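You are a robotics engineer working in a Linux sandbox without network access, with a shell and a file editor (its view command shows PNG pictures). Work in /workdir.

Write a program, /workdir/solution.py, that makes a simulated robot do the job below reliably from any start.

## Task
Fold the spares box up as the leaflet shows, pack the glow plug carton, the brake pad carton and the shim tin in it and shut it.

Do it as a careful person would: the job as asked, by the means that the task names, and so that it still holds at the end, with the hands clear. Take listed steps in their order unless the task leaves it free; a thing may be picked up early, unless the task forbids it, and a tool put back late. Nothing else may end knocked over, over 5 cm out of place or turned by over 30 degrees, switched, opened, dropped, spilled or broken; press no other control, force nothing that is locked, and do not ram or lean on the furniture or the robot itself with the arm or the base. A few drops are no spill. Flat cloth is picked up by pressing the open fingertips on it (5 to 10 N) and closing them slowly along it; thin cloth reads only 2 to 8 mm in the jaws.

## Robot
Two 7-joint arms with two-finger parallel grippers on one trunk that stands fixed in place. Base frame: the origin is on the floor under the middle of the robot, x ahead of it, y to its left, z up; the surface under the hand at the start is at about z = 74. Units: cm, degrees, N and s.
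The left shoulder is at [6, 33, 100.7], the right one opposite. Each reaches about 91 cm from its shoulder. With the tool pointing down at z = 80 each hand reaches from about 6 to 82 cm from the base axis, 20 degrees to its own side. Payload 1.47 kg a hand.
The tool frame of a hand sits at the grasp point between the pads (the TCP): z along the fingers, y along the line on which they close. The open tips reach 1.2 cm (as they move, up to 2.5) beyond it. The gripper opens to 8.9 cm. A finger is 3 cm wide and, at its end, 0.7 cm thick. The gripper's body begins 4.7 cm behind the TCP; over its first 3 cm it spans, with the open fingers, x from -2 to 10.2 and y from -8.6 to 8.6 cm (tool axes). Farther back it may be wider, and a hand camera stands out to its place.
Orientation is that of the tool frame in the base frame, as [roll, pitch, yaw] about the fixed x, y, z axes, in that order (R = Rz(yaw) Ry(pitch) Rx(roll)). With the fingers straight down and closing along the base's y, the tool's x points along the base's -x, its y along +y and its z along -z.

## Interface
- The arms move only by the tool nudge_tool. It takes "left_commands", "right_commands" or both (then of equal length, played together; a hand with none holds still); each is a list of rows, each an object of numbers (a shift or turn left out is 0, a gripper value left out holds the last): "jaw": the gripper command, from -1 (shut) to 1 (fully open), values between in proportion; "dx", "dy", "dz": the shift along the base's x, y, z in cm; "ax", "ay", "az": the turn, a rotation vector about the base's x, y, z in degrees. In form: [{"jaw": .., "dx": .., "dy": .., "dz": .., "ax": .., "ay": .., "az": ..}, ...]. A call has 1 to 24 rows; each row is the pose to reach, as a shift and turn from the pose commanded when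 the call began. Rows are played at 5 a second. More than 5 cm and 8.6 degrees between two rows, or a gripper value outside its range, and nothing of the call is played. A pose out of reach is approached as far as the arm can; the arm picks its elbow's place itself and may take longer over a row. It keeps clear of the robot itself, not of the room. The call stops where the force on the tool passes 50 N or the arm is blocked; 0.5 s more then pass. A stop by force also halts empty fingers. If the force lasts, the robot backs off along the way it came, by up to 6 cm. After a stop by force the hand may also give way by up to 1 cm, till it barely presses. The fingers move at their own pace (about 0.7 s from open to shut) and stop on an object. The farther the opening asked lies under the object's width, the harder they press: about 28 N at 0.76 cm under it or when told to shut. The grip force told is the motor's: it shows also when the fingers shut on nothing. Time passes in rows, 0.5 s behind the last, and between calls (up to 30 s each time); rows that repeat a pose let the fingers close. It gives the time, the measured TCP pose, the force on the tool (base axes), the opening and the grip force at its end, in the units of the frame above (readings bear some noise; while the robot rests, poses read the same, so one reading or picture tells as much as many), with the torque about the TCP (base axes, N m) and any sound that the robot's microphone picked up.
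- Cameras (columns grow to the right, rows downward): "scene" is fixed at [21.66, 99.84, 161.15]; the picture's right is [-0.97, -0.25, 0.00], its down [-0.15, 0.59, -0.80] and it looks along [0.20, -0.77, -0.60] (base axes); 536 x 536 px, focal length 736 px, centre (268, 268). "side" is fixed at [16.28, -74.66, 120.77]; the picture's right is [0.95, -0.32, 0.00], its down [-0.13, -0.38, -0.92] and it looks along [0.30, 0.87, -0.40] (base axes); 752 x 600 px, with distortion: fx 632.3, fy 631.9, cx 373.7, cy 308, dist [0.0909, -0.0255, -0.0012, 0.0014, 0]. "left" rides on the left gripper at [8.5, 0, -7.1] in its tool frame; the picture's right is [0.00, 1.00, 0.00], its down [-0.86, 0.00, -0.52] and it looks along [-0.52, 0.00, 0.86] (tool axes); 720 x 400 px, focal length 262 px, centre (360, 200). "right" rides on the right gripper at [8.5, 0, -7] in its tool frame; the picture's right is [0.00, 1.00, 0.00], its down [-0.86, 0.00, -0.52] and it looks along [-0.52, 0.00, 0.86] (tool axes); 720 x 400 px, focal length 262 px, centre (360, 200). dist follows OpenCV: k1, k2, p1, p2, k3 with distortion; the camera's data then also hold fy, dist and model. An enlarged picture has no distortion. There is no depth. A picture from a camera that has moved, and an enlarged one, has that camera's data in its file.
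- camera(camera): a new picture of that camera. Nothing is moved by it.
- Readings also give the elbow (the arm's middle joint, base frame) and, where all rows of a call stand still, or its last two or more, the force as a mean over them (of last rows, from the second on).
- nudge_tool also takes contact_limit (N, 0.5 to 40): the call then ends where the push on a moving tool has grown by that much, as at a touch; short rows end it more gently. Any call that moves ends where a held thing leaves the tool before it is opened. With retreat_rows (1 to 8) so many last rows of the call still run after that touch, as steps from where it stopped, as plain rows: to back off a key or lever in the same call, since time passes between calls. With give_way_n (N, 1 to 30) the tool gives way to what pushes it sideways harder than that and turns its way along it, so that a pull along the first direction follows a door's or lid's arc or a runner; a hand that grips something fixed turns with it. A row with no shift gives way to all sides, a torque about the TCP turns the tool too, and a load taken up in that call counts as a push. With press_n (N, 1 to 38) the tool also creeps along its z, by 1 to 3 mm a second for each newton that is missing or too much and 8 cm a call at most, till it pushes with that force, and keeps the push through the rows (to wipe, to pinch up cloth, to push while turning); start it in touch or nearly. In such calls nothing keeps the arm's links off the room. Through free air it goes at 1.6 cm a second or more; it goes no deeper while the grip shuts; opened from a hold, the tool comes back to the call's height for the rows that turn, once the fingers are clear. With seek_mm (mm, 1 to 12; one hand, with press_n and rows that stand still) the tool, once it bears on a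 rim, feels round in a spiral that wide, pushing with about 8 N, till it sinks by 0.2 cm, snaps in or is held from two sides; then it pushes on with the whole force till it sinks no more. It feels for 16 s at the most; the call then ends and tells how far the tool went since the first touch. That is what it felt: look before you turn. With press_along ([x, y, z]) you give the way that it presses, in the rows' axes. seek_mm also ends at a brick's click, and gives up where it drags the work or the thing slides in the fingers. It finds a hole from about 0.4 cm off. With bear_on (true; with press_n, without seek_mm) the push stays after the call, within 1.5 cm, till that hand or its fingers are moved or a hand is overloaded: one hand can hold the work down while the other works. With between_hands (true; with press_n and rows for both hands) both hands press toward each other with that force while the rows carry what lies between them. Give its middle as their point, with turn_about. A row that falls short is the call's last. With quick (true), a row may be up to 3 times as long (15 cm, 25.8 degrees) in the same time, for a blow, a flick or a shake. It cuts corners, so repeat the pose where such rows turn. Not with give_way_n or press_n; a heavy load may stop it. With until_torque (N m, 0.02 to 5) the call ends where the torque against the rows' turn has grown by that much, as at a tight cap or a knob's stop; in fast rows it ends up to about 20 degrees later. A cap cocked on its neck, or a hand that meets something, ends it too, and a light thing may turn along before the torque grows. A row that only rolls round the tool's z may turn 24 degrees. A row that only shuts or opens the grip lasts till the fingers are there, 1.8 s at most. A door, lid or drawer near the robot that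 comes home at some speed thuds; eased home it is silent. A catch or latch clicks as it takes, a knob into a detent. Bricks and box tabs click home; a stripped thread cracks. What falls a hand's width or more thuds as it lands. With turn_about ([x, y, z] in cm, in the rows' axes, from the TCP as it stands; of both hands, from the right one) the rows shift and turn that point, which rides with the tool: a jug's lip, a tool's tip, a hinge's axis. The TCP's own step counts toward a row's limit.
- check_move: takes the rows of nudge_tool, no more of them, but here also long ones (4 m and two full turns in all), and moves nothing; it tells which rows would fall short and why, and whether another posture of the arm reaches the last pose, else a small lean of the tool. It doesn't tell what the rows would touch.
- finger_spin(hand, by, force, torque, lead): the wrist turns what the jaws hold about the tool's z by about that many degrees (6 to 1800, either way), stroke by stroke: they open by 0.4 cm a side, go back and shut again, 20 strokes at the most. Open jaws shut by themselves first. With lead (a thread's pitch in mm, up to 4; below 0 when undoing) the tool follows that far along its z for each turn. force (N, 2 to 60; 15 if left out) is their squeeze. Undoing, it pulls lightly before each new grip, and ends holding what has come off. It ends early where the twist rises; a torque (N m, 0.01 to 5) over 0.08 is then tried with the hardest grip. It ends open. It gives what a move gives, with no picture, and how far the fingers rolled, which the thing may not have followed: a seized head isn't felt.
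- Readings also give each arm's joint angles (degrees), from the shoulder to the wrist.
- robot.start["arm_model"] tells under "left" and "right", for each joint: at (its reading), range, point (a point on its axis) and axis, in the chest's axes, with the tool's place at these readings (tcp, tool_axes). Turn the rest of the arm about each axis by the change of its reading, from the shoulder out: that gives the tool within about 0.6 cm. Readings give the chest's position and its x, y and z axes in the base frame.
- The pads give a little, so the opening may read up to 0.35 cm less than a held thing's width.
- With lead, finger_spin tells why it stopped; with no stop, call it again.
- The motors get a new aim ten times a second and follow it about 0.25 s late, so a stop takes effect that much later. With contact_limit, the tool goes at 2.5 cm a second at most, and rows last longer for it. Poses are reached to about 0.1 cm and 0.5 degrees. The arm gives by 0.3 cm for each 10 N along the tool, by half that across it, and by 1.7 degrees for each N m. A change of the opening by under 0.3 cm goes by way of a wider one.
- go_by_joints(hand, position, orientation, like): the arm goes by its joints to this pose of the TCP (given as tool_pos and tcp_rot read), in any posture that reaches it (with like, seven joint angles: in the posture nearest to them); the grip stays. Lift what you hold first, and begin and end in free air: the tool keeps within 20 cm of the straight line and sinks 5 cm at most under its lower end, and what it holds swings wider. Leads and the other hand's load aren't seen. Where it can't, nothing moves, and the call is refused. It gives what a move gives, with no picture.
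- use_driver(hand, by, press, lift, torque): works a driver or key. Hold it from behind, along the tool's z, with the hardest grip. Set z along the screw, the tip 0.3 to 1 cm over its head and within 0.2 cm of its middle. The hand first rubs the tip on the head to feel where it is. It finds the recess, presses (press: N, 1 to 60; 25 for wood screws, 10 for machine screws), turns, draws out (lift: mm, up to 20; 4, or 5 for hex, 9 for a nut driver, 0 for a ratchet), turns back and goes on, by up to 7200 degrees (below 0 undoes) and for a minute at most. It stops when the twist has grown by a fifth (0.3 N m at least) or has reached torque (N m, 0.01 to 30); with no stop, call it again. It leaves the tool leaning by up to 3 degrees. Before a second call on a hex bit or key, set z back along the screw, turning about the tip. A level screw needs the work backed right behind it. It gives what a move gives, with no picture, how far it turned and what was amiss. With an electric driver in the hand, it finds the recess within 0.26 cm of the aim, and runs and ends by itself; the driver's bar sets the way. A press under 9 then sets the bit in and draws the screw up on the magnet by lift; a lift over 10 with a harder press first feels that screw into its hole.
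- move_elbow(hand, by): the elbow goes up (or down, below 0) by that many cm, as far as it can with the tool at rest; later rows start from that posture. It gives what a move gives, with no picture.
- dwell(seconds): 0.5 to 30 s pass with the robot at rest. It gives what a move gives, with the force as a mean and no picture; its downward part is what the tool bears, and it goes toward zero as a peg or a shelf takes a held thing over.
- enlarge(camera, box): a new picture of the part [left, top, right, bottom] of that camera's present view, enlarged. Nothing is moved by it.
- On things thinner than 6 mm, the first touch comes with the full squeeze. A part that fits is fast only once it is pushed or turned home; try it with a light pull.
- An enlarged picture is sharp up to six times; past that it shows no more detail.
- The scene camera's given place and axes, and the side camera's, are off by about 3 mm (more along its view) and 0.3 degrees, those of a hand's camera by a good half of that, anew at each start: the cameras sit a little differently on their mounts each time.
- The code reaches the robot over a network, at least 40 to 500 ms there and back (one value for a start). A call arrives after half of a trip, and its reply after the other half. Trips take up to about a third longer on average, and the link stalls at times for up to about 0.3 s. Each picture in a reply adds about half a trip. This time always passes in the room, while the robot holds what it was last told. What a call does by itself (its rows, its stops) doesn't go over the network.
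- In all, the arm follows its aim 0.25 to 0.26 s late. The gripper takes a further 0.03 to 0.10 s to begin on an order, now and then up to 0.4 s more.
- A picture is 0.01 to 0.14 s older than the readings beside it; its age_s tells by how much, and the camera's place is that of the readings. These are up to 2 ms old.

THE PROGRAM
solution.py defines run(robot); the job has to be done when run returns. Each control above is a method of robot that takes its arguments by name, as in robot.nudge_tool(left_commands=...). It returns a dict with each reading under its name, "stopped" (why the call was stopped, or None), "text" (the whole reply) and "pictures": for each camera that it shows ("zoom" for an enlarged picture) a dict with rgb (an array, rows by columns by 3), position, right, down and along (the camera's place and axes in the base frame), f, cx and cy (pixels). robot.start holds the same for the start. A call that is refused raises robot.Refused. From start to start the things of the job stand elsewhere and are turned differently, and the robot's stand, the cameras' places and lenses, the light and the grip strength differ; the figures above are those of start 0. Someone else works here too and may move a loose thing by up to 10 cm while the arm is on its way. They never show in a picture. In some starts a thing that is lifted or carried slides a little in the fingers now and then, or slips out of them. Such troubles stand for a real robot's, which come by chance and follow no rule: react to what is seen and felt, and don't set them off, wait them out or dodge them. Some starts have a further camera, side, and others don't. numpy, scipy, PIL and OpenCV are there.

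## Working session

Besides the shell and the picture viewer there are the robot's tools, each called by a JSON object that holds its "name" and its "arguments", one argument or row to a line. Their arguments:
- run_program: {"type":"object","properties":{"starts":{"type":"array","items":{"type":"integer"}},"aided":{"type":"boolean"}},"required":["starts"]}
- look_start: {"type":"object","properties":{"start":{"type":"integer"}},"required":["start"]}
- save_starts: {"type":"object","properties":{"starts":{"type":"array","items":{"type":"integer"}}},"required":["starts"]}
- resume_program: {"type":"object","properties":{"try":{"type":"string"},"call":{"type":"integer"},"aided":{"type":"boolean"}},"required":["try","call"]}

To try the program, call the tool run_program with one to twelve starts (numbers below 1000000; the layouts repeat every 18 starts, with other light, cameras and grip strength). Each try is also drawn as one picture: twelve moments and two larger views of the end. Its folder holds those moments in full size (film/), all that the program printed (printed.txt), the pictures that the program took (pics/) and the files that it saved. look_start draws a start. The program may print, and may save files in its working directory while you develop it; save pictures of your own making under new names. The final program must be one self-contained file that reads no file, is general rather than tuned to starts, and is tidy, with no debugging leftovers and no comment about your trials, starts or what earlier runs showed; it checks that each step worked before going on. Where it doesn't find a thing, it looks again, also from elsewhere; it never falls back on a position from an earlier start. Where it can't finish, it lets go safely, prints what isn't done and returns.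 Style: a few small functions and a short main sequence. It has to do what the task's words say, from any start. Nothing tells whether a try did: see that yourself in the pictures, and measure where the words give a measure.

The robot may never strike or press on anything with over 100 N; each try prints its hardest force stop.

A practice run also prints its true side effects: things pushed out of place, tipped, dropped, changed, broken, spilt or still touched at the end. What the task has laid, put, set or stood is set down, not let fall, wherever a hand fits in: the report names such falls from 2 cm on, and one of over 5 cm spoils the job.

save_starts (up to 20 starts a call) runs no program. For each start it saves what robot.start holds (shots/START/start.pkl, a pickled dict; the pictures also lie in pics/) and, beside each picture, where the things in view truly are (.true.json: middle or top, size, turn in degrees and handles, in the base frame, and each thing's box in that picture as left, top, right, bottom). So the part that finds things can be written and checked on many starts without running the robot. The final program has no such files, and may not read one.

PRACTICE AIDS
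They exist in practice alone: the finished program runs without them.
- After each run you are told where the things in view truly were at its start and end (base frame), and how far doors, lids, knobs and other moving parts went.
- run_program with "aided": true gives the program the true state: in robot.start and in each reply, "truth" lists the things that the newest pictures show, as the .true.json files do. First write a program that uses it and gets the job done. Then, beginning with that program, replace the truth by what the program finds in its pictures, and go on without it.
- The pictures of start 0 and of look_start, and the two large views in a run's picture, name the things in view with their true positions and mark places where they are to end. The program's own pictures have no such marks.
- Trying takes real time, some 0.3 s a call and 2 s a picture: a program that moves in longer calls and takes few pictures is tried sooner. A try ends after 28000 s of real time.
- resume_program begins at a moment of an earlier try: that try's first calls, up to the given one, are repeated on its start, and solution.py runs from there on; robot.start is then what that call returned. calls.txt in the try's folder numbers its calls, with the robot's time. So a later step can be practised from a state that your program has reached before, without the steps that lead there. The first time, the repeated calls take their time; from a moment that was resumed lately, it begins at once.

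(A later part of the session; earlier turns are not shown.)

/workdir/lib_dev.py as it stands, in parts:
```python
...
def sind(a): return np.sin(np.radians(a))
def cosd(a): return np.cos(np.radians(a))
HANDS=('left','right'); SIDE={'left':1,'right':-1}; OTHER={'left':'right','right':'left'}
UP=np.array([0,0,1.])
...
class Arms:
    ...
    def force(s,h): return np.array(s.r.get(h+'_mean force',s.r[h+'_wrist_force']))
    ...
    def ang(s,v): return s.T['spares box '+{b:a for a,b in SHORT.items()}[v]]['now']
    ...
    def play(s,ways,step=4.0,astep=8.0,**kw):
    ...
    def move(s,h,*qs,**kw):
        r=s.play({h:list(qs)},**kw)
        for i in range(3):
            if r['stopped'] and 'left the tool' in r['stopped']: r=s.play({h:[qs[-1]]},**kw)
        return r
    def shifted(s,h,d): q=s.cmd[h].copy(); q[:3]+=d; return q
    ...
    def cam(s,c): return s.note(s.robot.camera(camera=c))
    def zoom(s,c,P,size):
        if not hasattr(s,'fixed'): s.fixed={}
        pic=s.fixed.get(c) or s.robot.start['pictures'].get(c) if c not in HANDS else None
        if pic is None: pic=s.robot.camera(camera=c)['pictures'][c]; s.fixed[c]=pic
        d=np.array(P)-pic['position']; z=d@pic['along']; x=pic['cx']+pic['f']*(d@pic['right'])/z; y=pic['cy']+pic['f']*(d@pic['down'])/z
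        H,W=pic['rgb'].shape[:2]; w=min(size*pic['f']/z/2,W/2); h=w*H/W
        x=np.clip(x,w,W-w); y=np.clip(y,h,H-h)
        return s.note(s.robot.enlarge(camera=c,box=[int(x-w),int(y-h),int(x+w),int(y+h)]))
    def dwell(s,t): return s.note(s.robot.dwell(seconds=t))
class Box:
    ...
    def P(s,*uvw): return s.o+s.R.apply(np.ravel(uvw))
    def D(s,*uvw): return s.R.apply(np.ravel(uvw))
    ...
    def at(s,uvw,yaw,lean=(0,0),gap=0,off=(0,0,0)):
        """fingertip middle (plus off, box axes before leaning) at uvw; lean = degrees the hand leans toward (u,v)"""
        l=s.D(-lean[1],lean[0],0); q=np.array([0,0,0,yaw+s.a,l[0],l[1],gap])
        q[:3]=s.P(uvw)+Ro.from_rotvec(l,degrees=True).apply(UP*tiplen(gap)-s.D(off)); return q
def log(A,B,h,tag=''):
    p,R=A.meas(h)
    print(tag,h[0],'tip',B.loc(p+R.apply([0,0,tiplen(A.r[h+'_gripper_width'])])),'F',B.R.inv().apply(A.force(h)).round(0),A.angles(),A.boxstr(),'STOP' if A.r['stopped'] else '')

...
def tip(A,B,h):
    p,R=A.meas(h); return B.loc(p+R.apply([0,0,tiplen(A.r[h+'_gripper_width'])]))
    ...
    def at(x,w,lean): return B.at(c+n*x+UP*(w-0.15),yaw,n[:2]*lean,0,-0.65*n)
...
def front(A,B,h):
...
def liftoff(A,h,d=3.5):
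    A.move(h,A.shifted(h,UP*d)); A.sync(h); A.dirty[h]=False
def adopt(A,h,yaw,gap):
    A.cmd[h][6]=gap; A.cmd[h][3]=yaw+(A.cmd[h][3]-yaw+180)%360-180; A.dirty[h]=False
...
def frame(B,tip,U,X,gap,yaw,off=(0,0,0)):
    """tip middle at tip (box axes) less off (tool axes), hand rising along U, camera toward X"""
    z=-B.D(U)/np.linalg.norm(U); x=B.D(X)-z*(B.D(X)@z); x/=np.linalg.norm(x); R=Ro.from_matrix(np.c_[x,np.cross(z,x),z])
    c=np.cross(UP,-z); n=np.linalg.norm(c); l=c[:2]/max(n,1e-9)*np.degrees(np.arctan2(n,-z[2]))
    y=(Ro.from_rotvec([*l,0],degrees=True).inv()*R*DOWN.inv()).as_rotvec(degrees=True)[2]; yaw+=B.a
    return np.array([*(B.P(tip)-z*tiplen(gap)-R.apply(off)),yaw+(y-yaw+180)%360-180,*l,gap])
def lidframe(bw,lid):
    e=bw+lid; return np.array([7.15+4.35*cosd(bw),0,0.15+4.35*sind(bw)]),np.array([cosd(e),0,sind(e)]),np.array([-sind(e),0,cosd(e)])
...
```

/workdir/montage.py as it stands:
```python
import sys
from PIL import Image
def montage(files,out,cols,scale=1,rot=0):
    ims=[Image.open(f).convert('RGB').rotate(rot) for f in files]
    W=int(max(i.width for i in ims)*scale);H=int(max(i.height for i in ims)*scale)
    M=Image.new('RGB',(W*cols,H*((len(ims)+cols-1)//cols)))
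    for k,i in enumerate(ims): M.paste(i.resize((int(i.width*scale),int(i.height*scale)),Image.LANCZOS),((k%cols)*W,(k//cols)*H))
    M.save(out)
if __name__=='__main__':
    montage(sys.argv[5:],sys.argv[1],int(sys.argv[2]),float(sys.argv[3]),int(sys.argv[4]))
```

View /workdir/tmp/m.png

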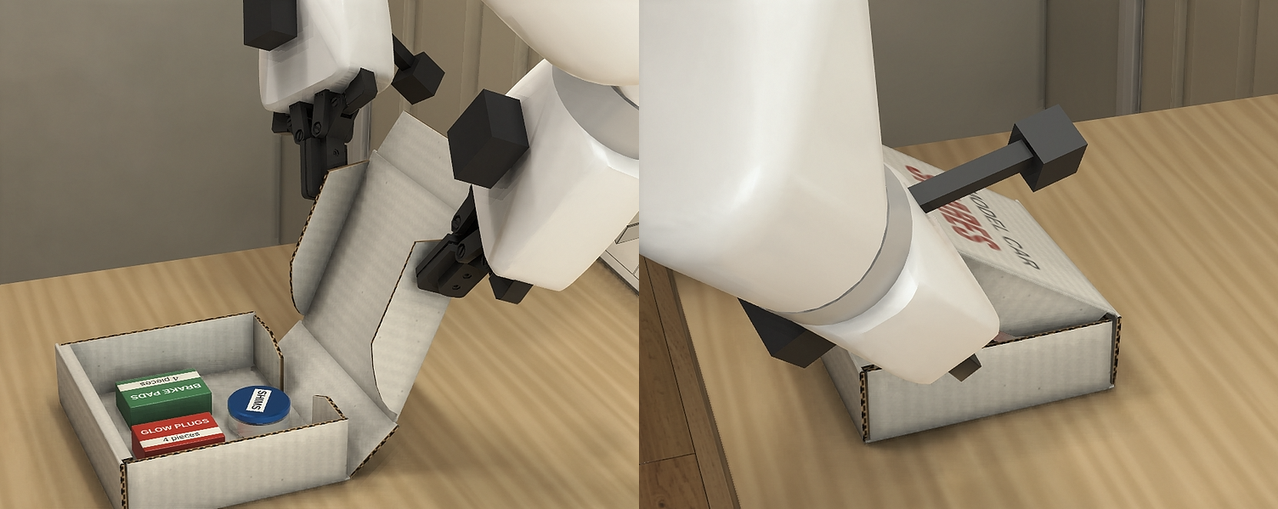

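```bash
cd /workdir
sed -n 197,218p runs/036_start0/calls.txt | tr '\n' ';'
cat >> lib_dev.py <<'E'
def vpose(B,h,bw,lid,v,s=9,a0=35,gap=3,lift=0):
    """upper fingertip on the lid's outer face, lower one at |v| beside the wing"""
    H,a,n=lidframe(bw,lid); o=np.array([0,SIDE[h],0]); X=np.array([cosd(a0),0,-sind(a0)]); m=np.array([sind(a0),0,cosd(a0)])
    U=(m+o)/2**.5; Y=(m-o)/2**.5
    p=H+a*s-n*(0.15+1.55*abs(X@n)+lift)+o*(v-gap/2**.5)
    return frame(B,p-Y*gap/2,U,X,gap,SIDE[h]*180)
def rearpose(B,h,alpha,back=0,up=0,v=3,gap=6.5):
    """front fingertip on the lid, rear finger behind the back wall"""
    lean=38; U=np.array([sind(lean),0,cosd(lean)]); Y=np.array([-cosd(lean),0,sind(lean)])
    p=np.array([7.3,SIDE[h]*v,0]); front=p+Y*gap; p[2]=4.5+(7.15-front[0])*np.tan(np.radians(alpha))+0.16-front[2]
    return frame(B,p+Y*gap/2+[back,0,up],U,[0,SIDE[h],0],gap,SIDE[h]*270)
def flappos(alpha,fl,r):
    E=np.array([7.15-13.1*cosd(alpha),0,4.5+13.1*sind(alpha)]); b=fl-alpha
    return E+r*np.array([-cosd(b),0,-sind(b)])+0.15*np.array([-sind(b),0,cosd(b)])
E
cat > exp.py <<'E'

def run(robot):
    A=Arms(robot); A.cam('left'); A.cam('side'); B=Box(A); bw,lid=42,26
    adopt(A,'left',150,2); adopt(A,'right',-140,2)
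    both=lambda f,*ps,**kw: A.play({h:[f(B,h,*p) for p in ps] for h in HANDS},**kw)
    def lg(t=''):
        A.cam('side'); log(A,B,'left',t); print('   r',tip(A,B,'right'),B.R.inv().apply(A.force('right')).round(0),A.r['left_gripper_width'],A.r['right_gripper_width'])
    A.play({h:[A.shifted(h,B.D(0,SIDE[h]*6,0))] for h in HANDS})
    both(vpose,(bw,lid,15,11,35,3,2),(bw,lid,8.6,11,35,3,2)); lg('pre'); A.zoom('side',B.P(8,0,12),40)
    for p in [(62,28,8.6,10.5),(78,32,8.6,9.7),(86,36,8.5,9),(86,36,6.8,9),(91,45,6.8,9),(91,55,6.8,9),(91,64,6.8,9),(91,64,8,9)]:
        both(vpose,p,p,step=0.7); lg(str(p))
        if p[1]==45: A.zoom('side',B.P(0,0,6),36)
    A.move('left',vpose(B,'left',91,64,11,9,lift=4)); lg('A off')
    A.zoom('side',B.P(0,0,6),36)
E
cat lib_dev.py exp.py > solution.py
```

```text
197 333.6 s camera;198 333.8 s camera;199 336.0 s nudge_tool;200 338.2 s nudge_tool;201 339.5 s nudge_tool;202 339.6 s camera;203 339.7 s camera;204 339.9 s enlarge;205 343.5 s nudge_tool;206 346.9 s nudge_tool;207 347.0 s camera;208 350.3 s nudge_tool;209 353.9 s nudge_tool;210 357.3 s nudge_tool;211 357.4 s camera;212 357.6 s enlarge;213 360.9 s nudge_tool;214 361.8 s nudge_tool;215 362.8 s nudge_tool;216 362.9 s camera;217 366.8 s nudge_tool;218 366.9 s camera;
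```

{"name": "resume_program", "arguments": {
  "try": "036_start0",
  "call": 216,
  "aided": true
}}

```text
start 0: the program ran to its end; ended at 386 s after 26 calls; force stops 0; side effects: none; picture: runs/038_start0/film.png
truly, at the start (base frame, cm): spares box middle [42.0, -3.0, 74.1], turned -86.0 degrees; glow plug carton middle [30.9, 18.3, 74.9], turned -6.0 degrees; spares box inside top [42.2, -3.0, 74.3], turned -86.0 degrees; brake pad carton middle [39.6, 17.0, 74.9], turned -138.0 degrees; shim tin middle [38.9, -19.8, 74.9], turned -121.0 degrees; spares box right side middle [42.7, -12.8, 74.1], turned to 0.0 degrees (shut 90.0, open 0.0); spares box right back ear middle [52.0, -12.1, 74.1], turned to 0.0 degrees (shut 90.0, open 0.0); spares box right front ear middle [33.2, -13.4, 74.1], turned to -0.0 degrees (shut 90.0, open 0.0); spares box back wall middle [51.3, -2.4, 74.1], turned to -0.0 degrees (shut 90.0, open 0.0); spares box front wall middle [32.7, -3.7, 74.1], turned to -0.0 degrees (shut 90.0, open 0.0); spares box wall top middle [30.3, -3.8, 74.1], turned to -0.0 degrees (shut 90.0, open 0.0); spares box right lid wing middle [61.0, -10.5, 74.1], turned to 0.0 degrees (shut 90.0, open 0.0); spares box inner wall middle [27.8, -4.0, 74.1], turned to 0.0 degrees (shut 90.0, open 0.0); spares box lid middle [60.1, -1.8, 74.1], turned to 0.0 degrees (shut 90.0, open 0.0); spares box left side middle [41.4, 6.8, 74.1], turned to 0.0 degrees (shut 90.0, open 0.0); spares box left back ear middle [50.6, 7.4, 74.1], turned to 0.0 degrees (shut 90.0, open 0.0)
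truly, at the end (base frame, cm): spares box middle [37.3, -3.7, 74.1], turned -85.0 degrees; glow plug carton middle [35.5, -5.6, 75.2], turned 4.0 degrees; spares box inside top [37.4, -3.7, 74.3], turned -85.0 degrees; brake pad carton middle [35.8, 0.0, 75.2], turned -175.0 degrees; shim tin middle [41.5, -3.3, 75.2], turned -118.0 degrees; spares box right lid wing middle [38.2, -10.9, 80.4], turned to 87.0 degrees (shut 90.0, open 0.0); spares box right side middle [38.0, -11.3, 76.3], turned to 89.6 degrees (shut 90.0, open 0.0); spares box left lid wing middle [36.9, 3.6, 80.4], turned to 86.6 degrees (shut 90.0, open 0.0); spares box lid middle [38.5, -3.5, 81.7], turned to 60.7 degrees (shut 90.0, open 0.0); spares box right back ear middle [44.5, -8.2, 76.3], turned to 90.0 degrees (shut 90.0, open 0.0); spares box right front ear middle [30.9, -9.2, 76.3], turned to 89.5 degrees (shut 90.0, open 0.0); spares box lid flap middle [31.2, -4.2, 85.7], turned to -0.0 degrees (shut 90.0, open 0.0); spares box left side middle [36.6, 4.0, 76.3], turned to 89.1 degrees (shut 90.0, open 0.0); spares box back wall middle [44.4, -3.0, 76.3], turned to 90.5 degrees (shut 90.0, open 0.0); spares box wall top middle [30.4, -4.3, 78.5], turned to 88.6 degrees (shut 90.0, open 0.0); spares box left back ear middle [43.6, 2.2, 76.3], turned to 90.0 degrees (shut 90.0, open 0.0)
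truly, parts that move: spares box right side turns from 90 (shut) to 0 (open) degrees: 0 at the start, 0 to 89.7 on the way, 89.6 at the end; spares box right back ear turns from 90 (shut) to 0 (open) degrees: 0 at the start, 0 to 90 on the way, 90 at the end; spares box right front ear turns from 90 (shut) to 0 (open) degrees: -0 at the start, -0 to 89.5 on the way, 89.5 at the end; spares box back wall turns from 90 (shut) to 0 (open) degrees: -0 at the start, -0 to 90.6 on the way, 90.5 at the end; spares box front wall turns from 90 (shut) to 0 (open) degrees: -0 at the start, -0 to 89.3 on the way, 89.3 at the end; spares box wall top turns from 90 (shut) to 0 (open) degrees: -0 at the start, -0 to 88.7 on the way, 88.6 at the end; spares box right lid wing turns from 90 (shut) to 0 (open) degrees: 0 at the start, 0 to 100.5 on the way, 87 at the end; spares box inner wall turns from 90 (shut) to 0 (open) degrees: 0 at the start, 0 to 0 on the way, 0 at the end
pre l tip [17.17  7.47 10.76] F [0. 0. 1.] LS=89 RS=90 LF=90 LB=90 RB=86 WT=89 BW=42 LID=26 LW=51 RW=52 box 38.8,-3.4 -85 
   r [17.1  -7.44 10.81] [ 0. -0.  1.] 2.99 3.0
(62, 28, 8.6, 10.5) l tip [ 9.84  7.51 13.64] F [ 0.  0. -0.] RF=90 RB=87 BW=60 LID=30 box 38.8,-3.3 -85 
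   r [10.02 -7.49 13.53] [-1.  0. -0.] 2.99 3.0
(78, 32, 8.6, 9.7) l tip [ 5.    7.41 13.  ] F [-0. -0. -1.] BW=72 LID=37 box 38.1,-3.5 -85 
   r [ 5.02 -7.58 12.95] [ 0. -0.  0.] 2.99 3.0
(86, 36, 8.5, 9) l tip [ 2.66  7.42 11.65] F [ 0. -0.  0.] RB=89 BW=79 LID=44 box 37.9,-3.4 -85 
   r [ 2.58 -7.35 11.47] [1. 0. 0.] 2.99 3.0
(86, 36, 6.8, 9) l tip [ 2.77  6.05 11.65] F [0. 7. 2.] BW=77 LW=90 RW=90 box 37.9,-3.5 -85 
   r [ 2.73 -6.21 11.54] [-1. -7. -2.] 3.09 3.1
(91, 45, 6.8, 9) l tip [ 0.35  6.05 10.2 ] F [0. 7. 0.] BW=88 LID=46 RW=92 box 37.7,-3.6 -85 
   r [ 0.36 -6.18 10.09] [-0. -7.  1.] 3.09 3.06
(91, 55, 6.8, 9) l tip [-0.91  5.95  8.75] F [1. 7. 1.] BW=91 LID=54 LW=93 RW=93 box 37.5,-3.7 -85 
   r [-0.88 -6.22  8.72] [ 1. -6.  1.] 3.09 3.06
(91, 64, 6.8, 9) l tip [-1.48  5.99  7.77] F [ 1.  5. -0.] LID=61 box 37.4,-3.6 -85 
   r [-1.42 -6.19  7.71] [ 0. -5.  2.] 3.09 3.02
(91, 64, 8, 9) l tip [-1.52  6.86  7.8 ] F [-0. -1. -1.] LW=87 RW=87 box 37.3,-3.7 -85 
   r [-1.43 -7.04  7.75] [-0. -0. -0.] 2.99 3.02
A off l tip [ 0.08  9.87 11.35] F [-1. -0.  0.]  box 37.3,-3.7 -85 
   r [-1.43 -7.04  7.75] [ 0. -1.  0.] 2.99 3.02
```

```bash
cd /workdir; python3 montage.py tmp/m.png 3 0.6 0 $(ls runs/038_start0/pics/*zoom.png | tail -3); tail -1 runs/038_start0/calls.txt
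```

```text
242 385.7 s enlarge
```

View /workdir/tmp/m.png

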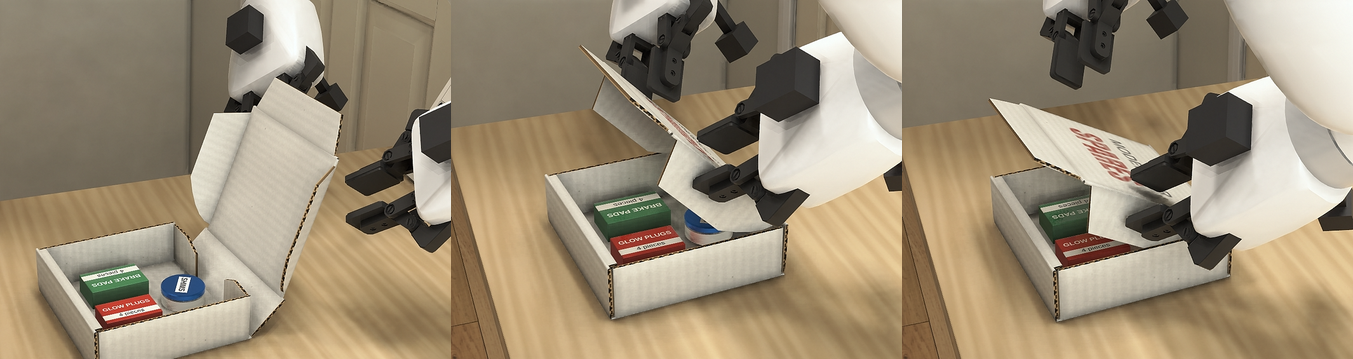

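```bash
cd /workdir
cat > exp.py <<'E'

def run(robot):
    A=Arms(robot); A.cam('left'); A.cam('side'); B=Box(A)
    adopt(A,'left',184,3); adopt(A,'right',-176,3); h='right'; o='left'
    def lg(t=''):
        A.cam('side'); log(A,B,h,t+' '+str(B.R.inv().apply(A.force(o)).round(0)))
    A.move(h,vpose(B,h,90,66,8,9),step=0.5); lg('down')
    A.move(h,vpose(B,h,90,66,11,9,lift=4),step=1); lg('off'); A.dwell(10); lg('10s')
    A.move(o,B.at((9.5,6,12),90,(10,20)),B.at((9.5,0,8),90,(15,20)),B.at((7.45,0,3),90,(15,20),0,(-0.65,0,0)))
    al=90-A.ang('LID'); T=flappos(al,0,3.45); print(al,T)
    def face(p,lean): return B.at(p,-180,(lean,0),0,(1.55,0,-1.3))
    A.move(h,B.at((-8,-14,13),-180),B.at((-13,-3,12),-180))
    def edge(al,fl,lean):
        p=flappos(al,fl,3.45); return B.at(p,-90,(lean,0),0,(0.65,0,0.9))
    q=edge(al,0,15); q[:3]+=B.D(-1.5,0,0); A.move(h,B.at((-13,-3,12),-90),q)
    A.move(h,edge(al,0,15),step=0.5); lg('edge')
    for p in [(al-1,12,15),(al-2,25,15),(al-2,45,10),(al-2,70,0),(al-2,90,-5)]:
        q=edge(*p); q[:3]+=B.D(0.4,0,0); A.move(h,q,q,step=0.3); lg(str(p))
    A.zoom('side',B.P(0,0,6),36)
E
cat lib_dev.py exp.py > solution.py
```

```text
(no output)
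```

{"name": "resume_program", "arguments": {
  "try": "038_start0",
  "call": 242,
  "aided": true
}}

```text
start 0: the program ran to its end; ended at 423 s after 25 calls; force stops 0; side effects: spares box back is still touched; spares box flap is still touched; picture: runs/039_start0/film.png
truly, at the start (base frame, cm): spares box middle [42.0, -3.0, 74.1], turned -86.0 degrees; glow plug carton middle [30.9, 18.3, 74.9], turned -6.0 degrees; spares box inside top [42.2, -3.0, 74.3], turned -86.0 degrees; brake pad carton middle [39.6, 17.0, 74.9], turned -138.0 degrees; shim tin middle [38.9, -19.8, 74.9], turned -121.0 degrees; spares box right side middle [42.7, -12.8, 74.1], turned to 0.0 degrees (shut 90.0, open 0.0); spares box right back ear middle [52.0, -12.1, 74.1], turned to 0.0 degrees (shut 90.0, open 0.0); spares box right front ear middle [33.2, -13.4, 74.1], turned to -0.0 degrees (shut 90.0, open 0.0); spares box back wall middle [51.3, -2.4, 74.1], turned to -0.0 degrees (shut 90.0, open 0.0); spares box front wall middle [32.7, -3.7, 74.1], turned to -0.0 degrees (shut 90.0, open 0.0); spares box wall top middle [30.3, -3.8, 74.1], turned to -0.0 degrees (shut 90.0, open 0.0); spares box right lid wing middle [61.0, -10.5, 74.1], turned to 0.0 degrees (shut 90.0, open 0.0); spares box inner wall middle [27.8, -4.0, 74.1], turned to 0.0 degrees (shut 90.0, open 0.0); spares box lid middle [60.1, -1.8, 74.1], turned to 0.0 degrees (shut 90.0, open 0.0); spares box left side middle [41.4, 6.8, 74.1], turned to 0.0 degrees (shut 90.0, open 0.0); spares box left back ear middle [50.6, 7.4, 74.1], turned to 0.0 degrees (shut 90.0, open 0.0)
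truly, at the end (base frame, cm): spares box middle [36.8, -3.7, 74.1], turned -87.0 degrees; glow plug carton middle [34.9, -5.5, 75.2], turned 2.0 degrees; spares box inside top [37.0, -3.7, 74.3], turned -87.0 degrees; brake pad carton middle [35.4, 0.1, 75.2], turned -177.0 degrees; shim tin middle [41.0, -3.4, 75.2], turned -119.0 degrees; spares box lid flap middle [32.7, -3.9, 84.3], turned to 104.2 degrees (shut 90.0, open 0.0); spares box back wall middle [44.1, -3.2, 76.3], turned to 85.9 degrees (shut 90.0, open 0.0); spares box wall top middle [30.0, -4.1, 78.5], turned to 88.6 degrees (shut 90.0, open 0.0); spares box left back ear middle [43.3, 2.0, 76.3], turned to 89.8 degrees (shut 90.0, open 0.0); spares box inner wall middle [30.3, -4.0, 76.3], turned to 90.4 degrees (shut 90.0, open 0.0); spares box front wall middle [29.6, -4.1, 76.3], turned to 89.3 degrees (shut 90.0, open 0.0); spares box right back ear middle [43.9, -8.5, 76.3], turned to 89.9 degrees (shut 90.0, open 0.0); spares box lid middle [38.7, -3.6, 82.2], turned to 59.9 degrees (shut 90.0, open 0.0); spares box right front ear middle [30.3, -9.0, 76.3], turned to 89.5 degrees (shut 90.0, open 0.0); spares box left front ear middle [29.7, 0.9, 76.3], turned to 89.5 degrees (shut 90.0, open 0.0); spares box right lid wing middle [38.0, -10.9, 81.0], turned to 86.7 degrees (shut 90.0, open 0.0)
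truly, parts that move: spares box right side turns from 90 (shut) to 0 (open) degrees: 0 at the start, 0 to 89.7 on the way, 89.6 at the end; spares box right back ear turns from 90 (shut) to 0 (open) degrees: 0 at the start, 0 to 90.1 on the way, 89.9 at the end; spares box right front ear turns from 90 (shut) to 0 (open) degrees: -0 at the start, -0 to 89.5 on the way, 89.5 at the end; spares box back wall turns from 90 (shut) to 0 (open) degrees: -0 at the start, -0 to 90.6 on the way, 85.9 at the end; spares box front wall turns from 90 (shut) to 0 (open) degrees: -0 at the start, -0 to 89.3 on the way, 89.3 at the end; spares box wall top turns from 90 (shut) to 0 (open) degrees: -0 at the start, -0 to 88.6 on the way, 88.6 at the end; spares box right lid wing turns from 90 (shut) to 0 (open) degrees: 0 at the start, 0 to 93.7 on the way, 86.7 at the end; spares box inner wall turns from 90 (shut) to 0 (open) degrees: 0 at the start, 0 to 90.4 on the way, 90.4 at the end
down [0. 0. 1.] r tip [-1.52 -6.87  7.65] F [2. 0. 2.] LS=89 RS=90 RF=90 LB=90 RB=90 WT=89 BW=91 LID=61 LW=87 RW=87 box 36.6,-3.6 -87 
off [0. 0. 0.] r tip [-0.06 -9.86 11.41] F [ 0. -0.  1.]  box 36.5,-3.7 -87 
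10s [0. 0. 0.] r tip [-0.08 -9.85 11.4 ] F [ 0. -0. -0.]  box 36.5,-3.7 -87 
28.799999999999997 [-7.28  0.   12.6 ]
edge [ 9.  0. -3.] r tip [-8.76  0.15 11.96] F [-12.  -1.   7.] FW=89 IW=90 FL=2 box 37.6,-3.4 -87 
(27.799999999999997, 12, 15) [14. -0. -6.] r tip [-8.81  0.07 11.09] F [-15.  -1.   8.] BW=88 LID=64 FL=15 box 37.7,-3.4 -86 
(26.799999999999997, 25, 15) [ 6.  1. -2.] r tip [-8.72  0.05  9.91] F [-4. -1.  1.] BW=86 LID=61 FL=56 box 37.1,-3.5 -87 
(26.799999999999997, 45, 10) [ 3.  0. -0.] r tip [-8.49  0.05  8.74] F [-4. -1.  1.] FL=70 box 36.9,-3.6 -87 
(26.799999999999997, 70, 0) [2. 0. 0.] r tip [-7.62  0.19  7.26] F [-3. -0.  1.] FL=87 box 36.8,-3.6 -87 
(26.799999999999997, 90, -5) [ 2. -0. -1.] r tip [-6.53  0.06  6.46] F [-3.  0.  2.] FL=104 box 36.8,-3.7 -87
```

```bash
cd /workdir
cat > exp.py <<'E'

def run(robot):
    A=Arms(robot); A.cam('left'); A.cam('side'); B=Box(A)
    adopt(A,'left',94,0); adopt(A,'right',-86,0); h='right'; o='left'
    def lg(t=''):
        A.cam('side'); log(A,B,h,t+' '+str(tip(A,B,o))+str(B.R.inv().apply(A.force(o)).round(0)))
    A.move(h,A.shifted(h,B.D(-3,0,0)),step=1); lg('off')
    top=lambda al,s=4.5: B.at((7.15-s*cosd(al),1,4.65+s*sind(al)),90,(10,20),0,(0.65,0,-0.55))
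    A.move(o,A.shifted(o,B.D(1.5,0,0)),A.shifted(o,B.D(1.5,0,6)),top(55)); 
    for al in (32,26,22,18,14): A.move(o,top(al),top(al),step=0.4); lg(f'top {al}')
    al=90-A.ang('LID')
    face=lambda al,fl,r: B.at(flappos(al,fl,r),-90,(-20,0),0,(0.65,0,0))
    q=face(al,60,2.2); q[:3]+=B.D(-1,0,0); A.move(h,q)
    for fl in (80,100): q=face(al,fl,2.2); q[:3]+=B.D(0.15,0,0); A.move(h,q,q,step=0.4); lg(f'face {fl}')
    A.zoom('side',B.P(0,0,6),36)
    for al in (10,5,0): A.move(o,top(al),top(al),step=0.4); lg(f'top {al}')
    A.move(h,A.shifted(h,B.D(-3,0,3)),B.at((-8,-16,10),-90)); lg('off')
    A.move(o,A.shifted(o,UP*4)); lg('off')
    A.move(o,B.at((-4,0,9),90)); A.move(o,B.at((-4,0,4),90),contact_limit=10,step=0.4); lg('press'); liftoff(A,o,8); A.dwell(20); lg('end')
    A.zoom('side',B.P(0,0,6),36)
E
cat lib_dev.py exp.py > solution.py; tail -1 runs/039_start0/calls.txt
```

```text
267 422.5 s enlarge
```

{"name": "resume_program", "arguments": {
  "try": "039_start0",
  "call": 267,
  "aided": true
}}

```text
start 0: the program ran to its end; ended at 470 s after 39 calls; force stops 0; side effects: none; picture: runs/040_start0/film.png
truly, at the start (base frame, cm): spares box middle [42.0, -3.0, 74.1], turned -86.0 degrees; glow plug carton middle [30.9, 18.3, 74.9], turned -6.0 degrees; spares box inside top [42.2, -3.0, 74.3], turned -86.0 degrees; brake pad carton middle [39.6, 17.0, 74.9], turned -138.0 degrees; shim tin middle [38.9, -19.8, 74.9], turned -121.0 degrees; spares box right side middle [42.7, -12.8, 74.1], turned to 0.0 degrees (shut 90.0, open 0.0); spares box right back ear middle [52.0, -12.1, 74.1], turned to 0.0 degrees (shut 90.0, open 0.0); spares box right front ear middle [33.2, -13.4, 74.1], turned to -0.0 degrees (shut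 90.0, open 0.0); spares box back wall middle [51.3, -2.4, 74.1], turned to -0.0 degrees (shut 90.0, open 0.0); spares box front wall middle [32.7, -3.7, 74.1], turned to -0.0 degrees (shut 90.0, open 0.0); spares box wall top middle [30.3, -3.8, 74.1], turned to -0.0 degrees (shut 90.0, open 0.0); spares box right lid wing middle [61.0, -10.5, 74.1], turned to 0.0 degrees (shut 90.0, open 0.0); spares box inner wall middle [27.8, -4.0, 74.1], turned to 0.0 degrees (shut 90.0, open 0.0); spares box lid middle [60.1, -1.8, 74.1], turned to 0.0 degrees (shut 90.0, open 0.0); spares box left side middle [41.4, 6.8, 74.1], turned to 0.0 degrees (shut 90.0, open 0.0); spares box left back ear middle [50.6, 7.4, 74.1], turned to 0.0 degrees (shut 90.0, open 0.0)
truly, at the end (base frame, cm): spares box middle [37.3, -3.8, 74.1], turned -85.0 degrees; spares box lid flap middle [29.5, -4.4, 79.1], turned to -12.5 degrees (shut 90.0, open 0.0); spares box wall top middle [30.5, -4.4, 78.5], turned to 88.6 degrees (shut 90.0, open 0.0); spares box lid middle [37.8, -3.7, 78.6], turned to 88.8 degrees (shut 90.0, open 0.0); spares box front wall middle [30.1, -4.4, 76.3], turned to 89.3 degrees (shut 90.0, open 0.0); spares box right front ear middle [30.9, -9.3, 76.3], turned to 89.5 degrees (shut 90.0, open 0.0); spares box left lid wing middle [36.8, 3.5, 77.0], turned to 87.2 degrees (shut 90.0, open 0.0); spares box right lid wing middle [38.1, -11.0, 77.0], turned to 87.2 degrees (shut 90.0, open 0.0); spares box left side middle [36.6, 3.9, 76.3], turned to 89.0 degrees (shut 90.0, open 0.0); spares box right side middle [37.9, -11.4, 76.3], turned to 89.1 degrees (shut 90.0, open 0.0); spares box back wall middle [44.4, -3.2, 76.3], turned to 90.2 degrees (shut 90.0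, open 0.0); spares box right back ear middle [44.5, -8.4, 76.3], turned to 90.0 degrees (shut 90.0, open 0.0); sealed bearing middle [56.5, -42.0, 74.4], turned -90.0 degrees; sealed bearing middle [56.5, -48.0, 74.4], turned -90.0 degrees; sealed bearing middle [62.5, -42.0, 74.4], turned -90.0 degrees; sealed bearing middle [62.5, -48.0, 74.4], turned -90.0 degrees
truly, parts that move: spares box right side turns from 90 (shut) to 0 (open) degrees: 0 at the start, 0 to 89.6 on the way, 89.1 at the end; spares box right back ear turns from 90 (shut) to 0 (open) degrees: 0 at the start, 0 to 90.1 on the way, 90 at the end; spares box right front ear turns from 90 (shut) to 0 (open) degrees: -0 at the start, -0 to 89.5 on the way, 89.5 at the end; spares box back wall turns from 90 (shut) to 0 (open) degrees: -0 at the start, -0 to 90.6 on the way, 90.2 at the end; spares box front wall turns from 90 (shut) to 0 (open) degrees: -0 at the start, -0 to 89.3 on the way, 89.3 at the end; spares box wall top turns from 90 (shut) to 0 (open) degrees: -0 at the start, -0 to 88.6 on the way, 88.6 at the end; spares box right lid wing turns from 90 (shut) to 0 (open) degrees: 0 at the start, 0 to 87.2 on the way, 87.2 at the end; spares box inner wall turns from 90 (shut) to 0 (open) degrees: 0 at the start, 0 to 90.4 on the way, 90.4 at the end
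off [8.53 0.03 2.92][ 1.  0. -0.] r tip [-9.02 -0.27  6.24] F [-1.  1. -0.] LS=89 RF=90 RB=90 FW=89 WT=89 IW=90 BW=86 LID=60 LW=86 RW=87 FL=54 box 36.7,-3.7 -87 
top 32 [2.84 1.25 7.74][-1. -1.  3.] r tip [-8.99 -0.26  6.25] F [-0.  0.  0.] BW=88 LID=62 box 36.7,-3.7 -87 
top 26 [2.57 1.24 7.49][ 0. -1.  5.] r tip [-9.03 -0.26  6.23] F [-1.  0. -1.] LID=63 box 36.7,-3.7 -87 
top 22 [2.57 1.23 7.45][1. 1. 8.] r tip [-9.05 -0.28  6.21] F [-2. -0. -1.]  box 36.7,-3.7 -87 
top 18 [2.61 1.22 7.34][ 2.  1. 11.] r tip [-9.15 -0.31  6.16] F [-3.  0. -1.] LID=65 FL=49 box 36.7,-3.8 -87 
top 14 [2.72 1.23 7.19][ 4. -0. 14.] r tip [-9.26 -0.34  6.09] F [-5. -1. -2.] BW=86 LID=69 FL=42 box 36.7,-3.8 -86 
face 80 [2.36 1.25 6.58][ 3. -2.  3.] r tip [-6.88  0.03  7.21] F [-3. -0.  1.] LID=76 FL=-49 box 36.7,-3.7 -87 
face 100 [2.38 1.35 6.51][4. 0. 3.] r tip [-6.25 -0.01  6.81] F [-5. -1.  1.] LID=79 FL=-55 box 37.2,-3.6 -86 
top 10 [2.38 1.34 6.47][1. 2. 8.] r tip [-6.22 -0.02  6.76] F [-3. -1.  0.] RS=89 box 37.2,-3.6 -86 
top 5 [2.41 1.27 6.35][ 0.  3. 13.] r tip [-6.24 -0.12  6.62] F [-2. -2. -3.] LID=81 FL=-57 box 37.2,-3.7 -85 
top 0 [2.43 1.21 6.2 ][ 1.  4. 17.] r tip [-6.34 -0.15  6.5 ] F [-3. -2. -4.]  box 37.3,-3.8 -85 
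off [1.95 1.24 5.44][-1.  0.  4.] r tip [ -8.06 -16.07   9.97] F [-1. -0.  0.] BW=91 LID=86 FL=-12 box 37.3,-3.8 -85 
off [2.05 1.17 9.23][ 1.  0. -1.] r tip [ -8.05 -16.1    9.96] F [ 0.  0. -0.]  box 37.3,-3.8 -85 
press [-4.09 -0.01  4.75][0. 0. 1.] r tip [ -8.05 -16.08   9.97] F [ 0. -0.  0.] LID=89 FL=-16 box 37.3,-3.8 -85 STOP
end [-4.12  0.19 12.79][-0. -0. -0.] r tip [ -8.04 -16.07   9.97] F [-0. -0. -0.] FL=-12 box 37.3,-3.8 -85
```

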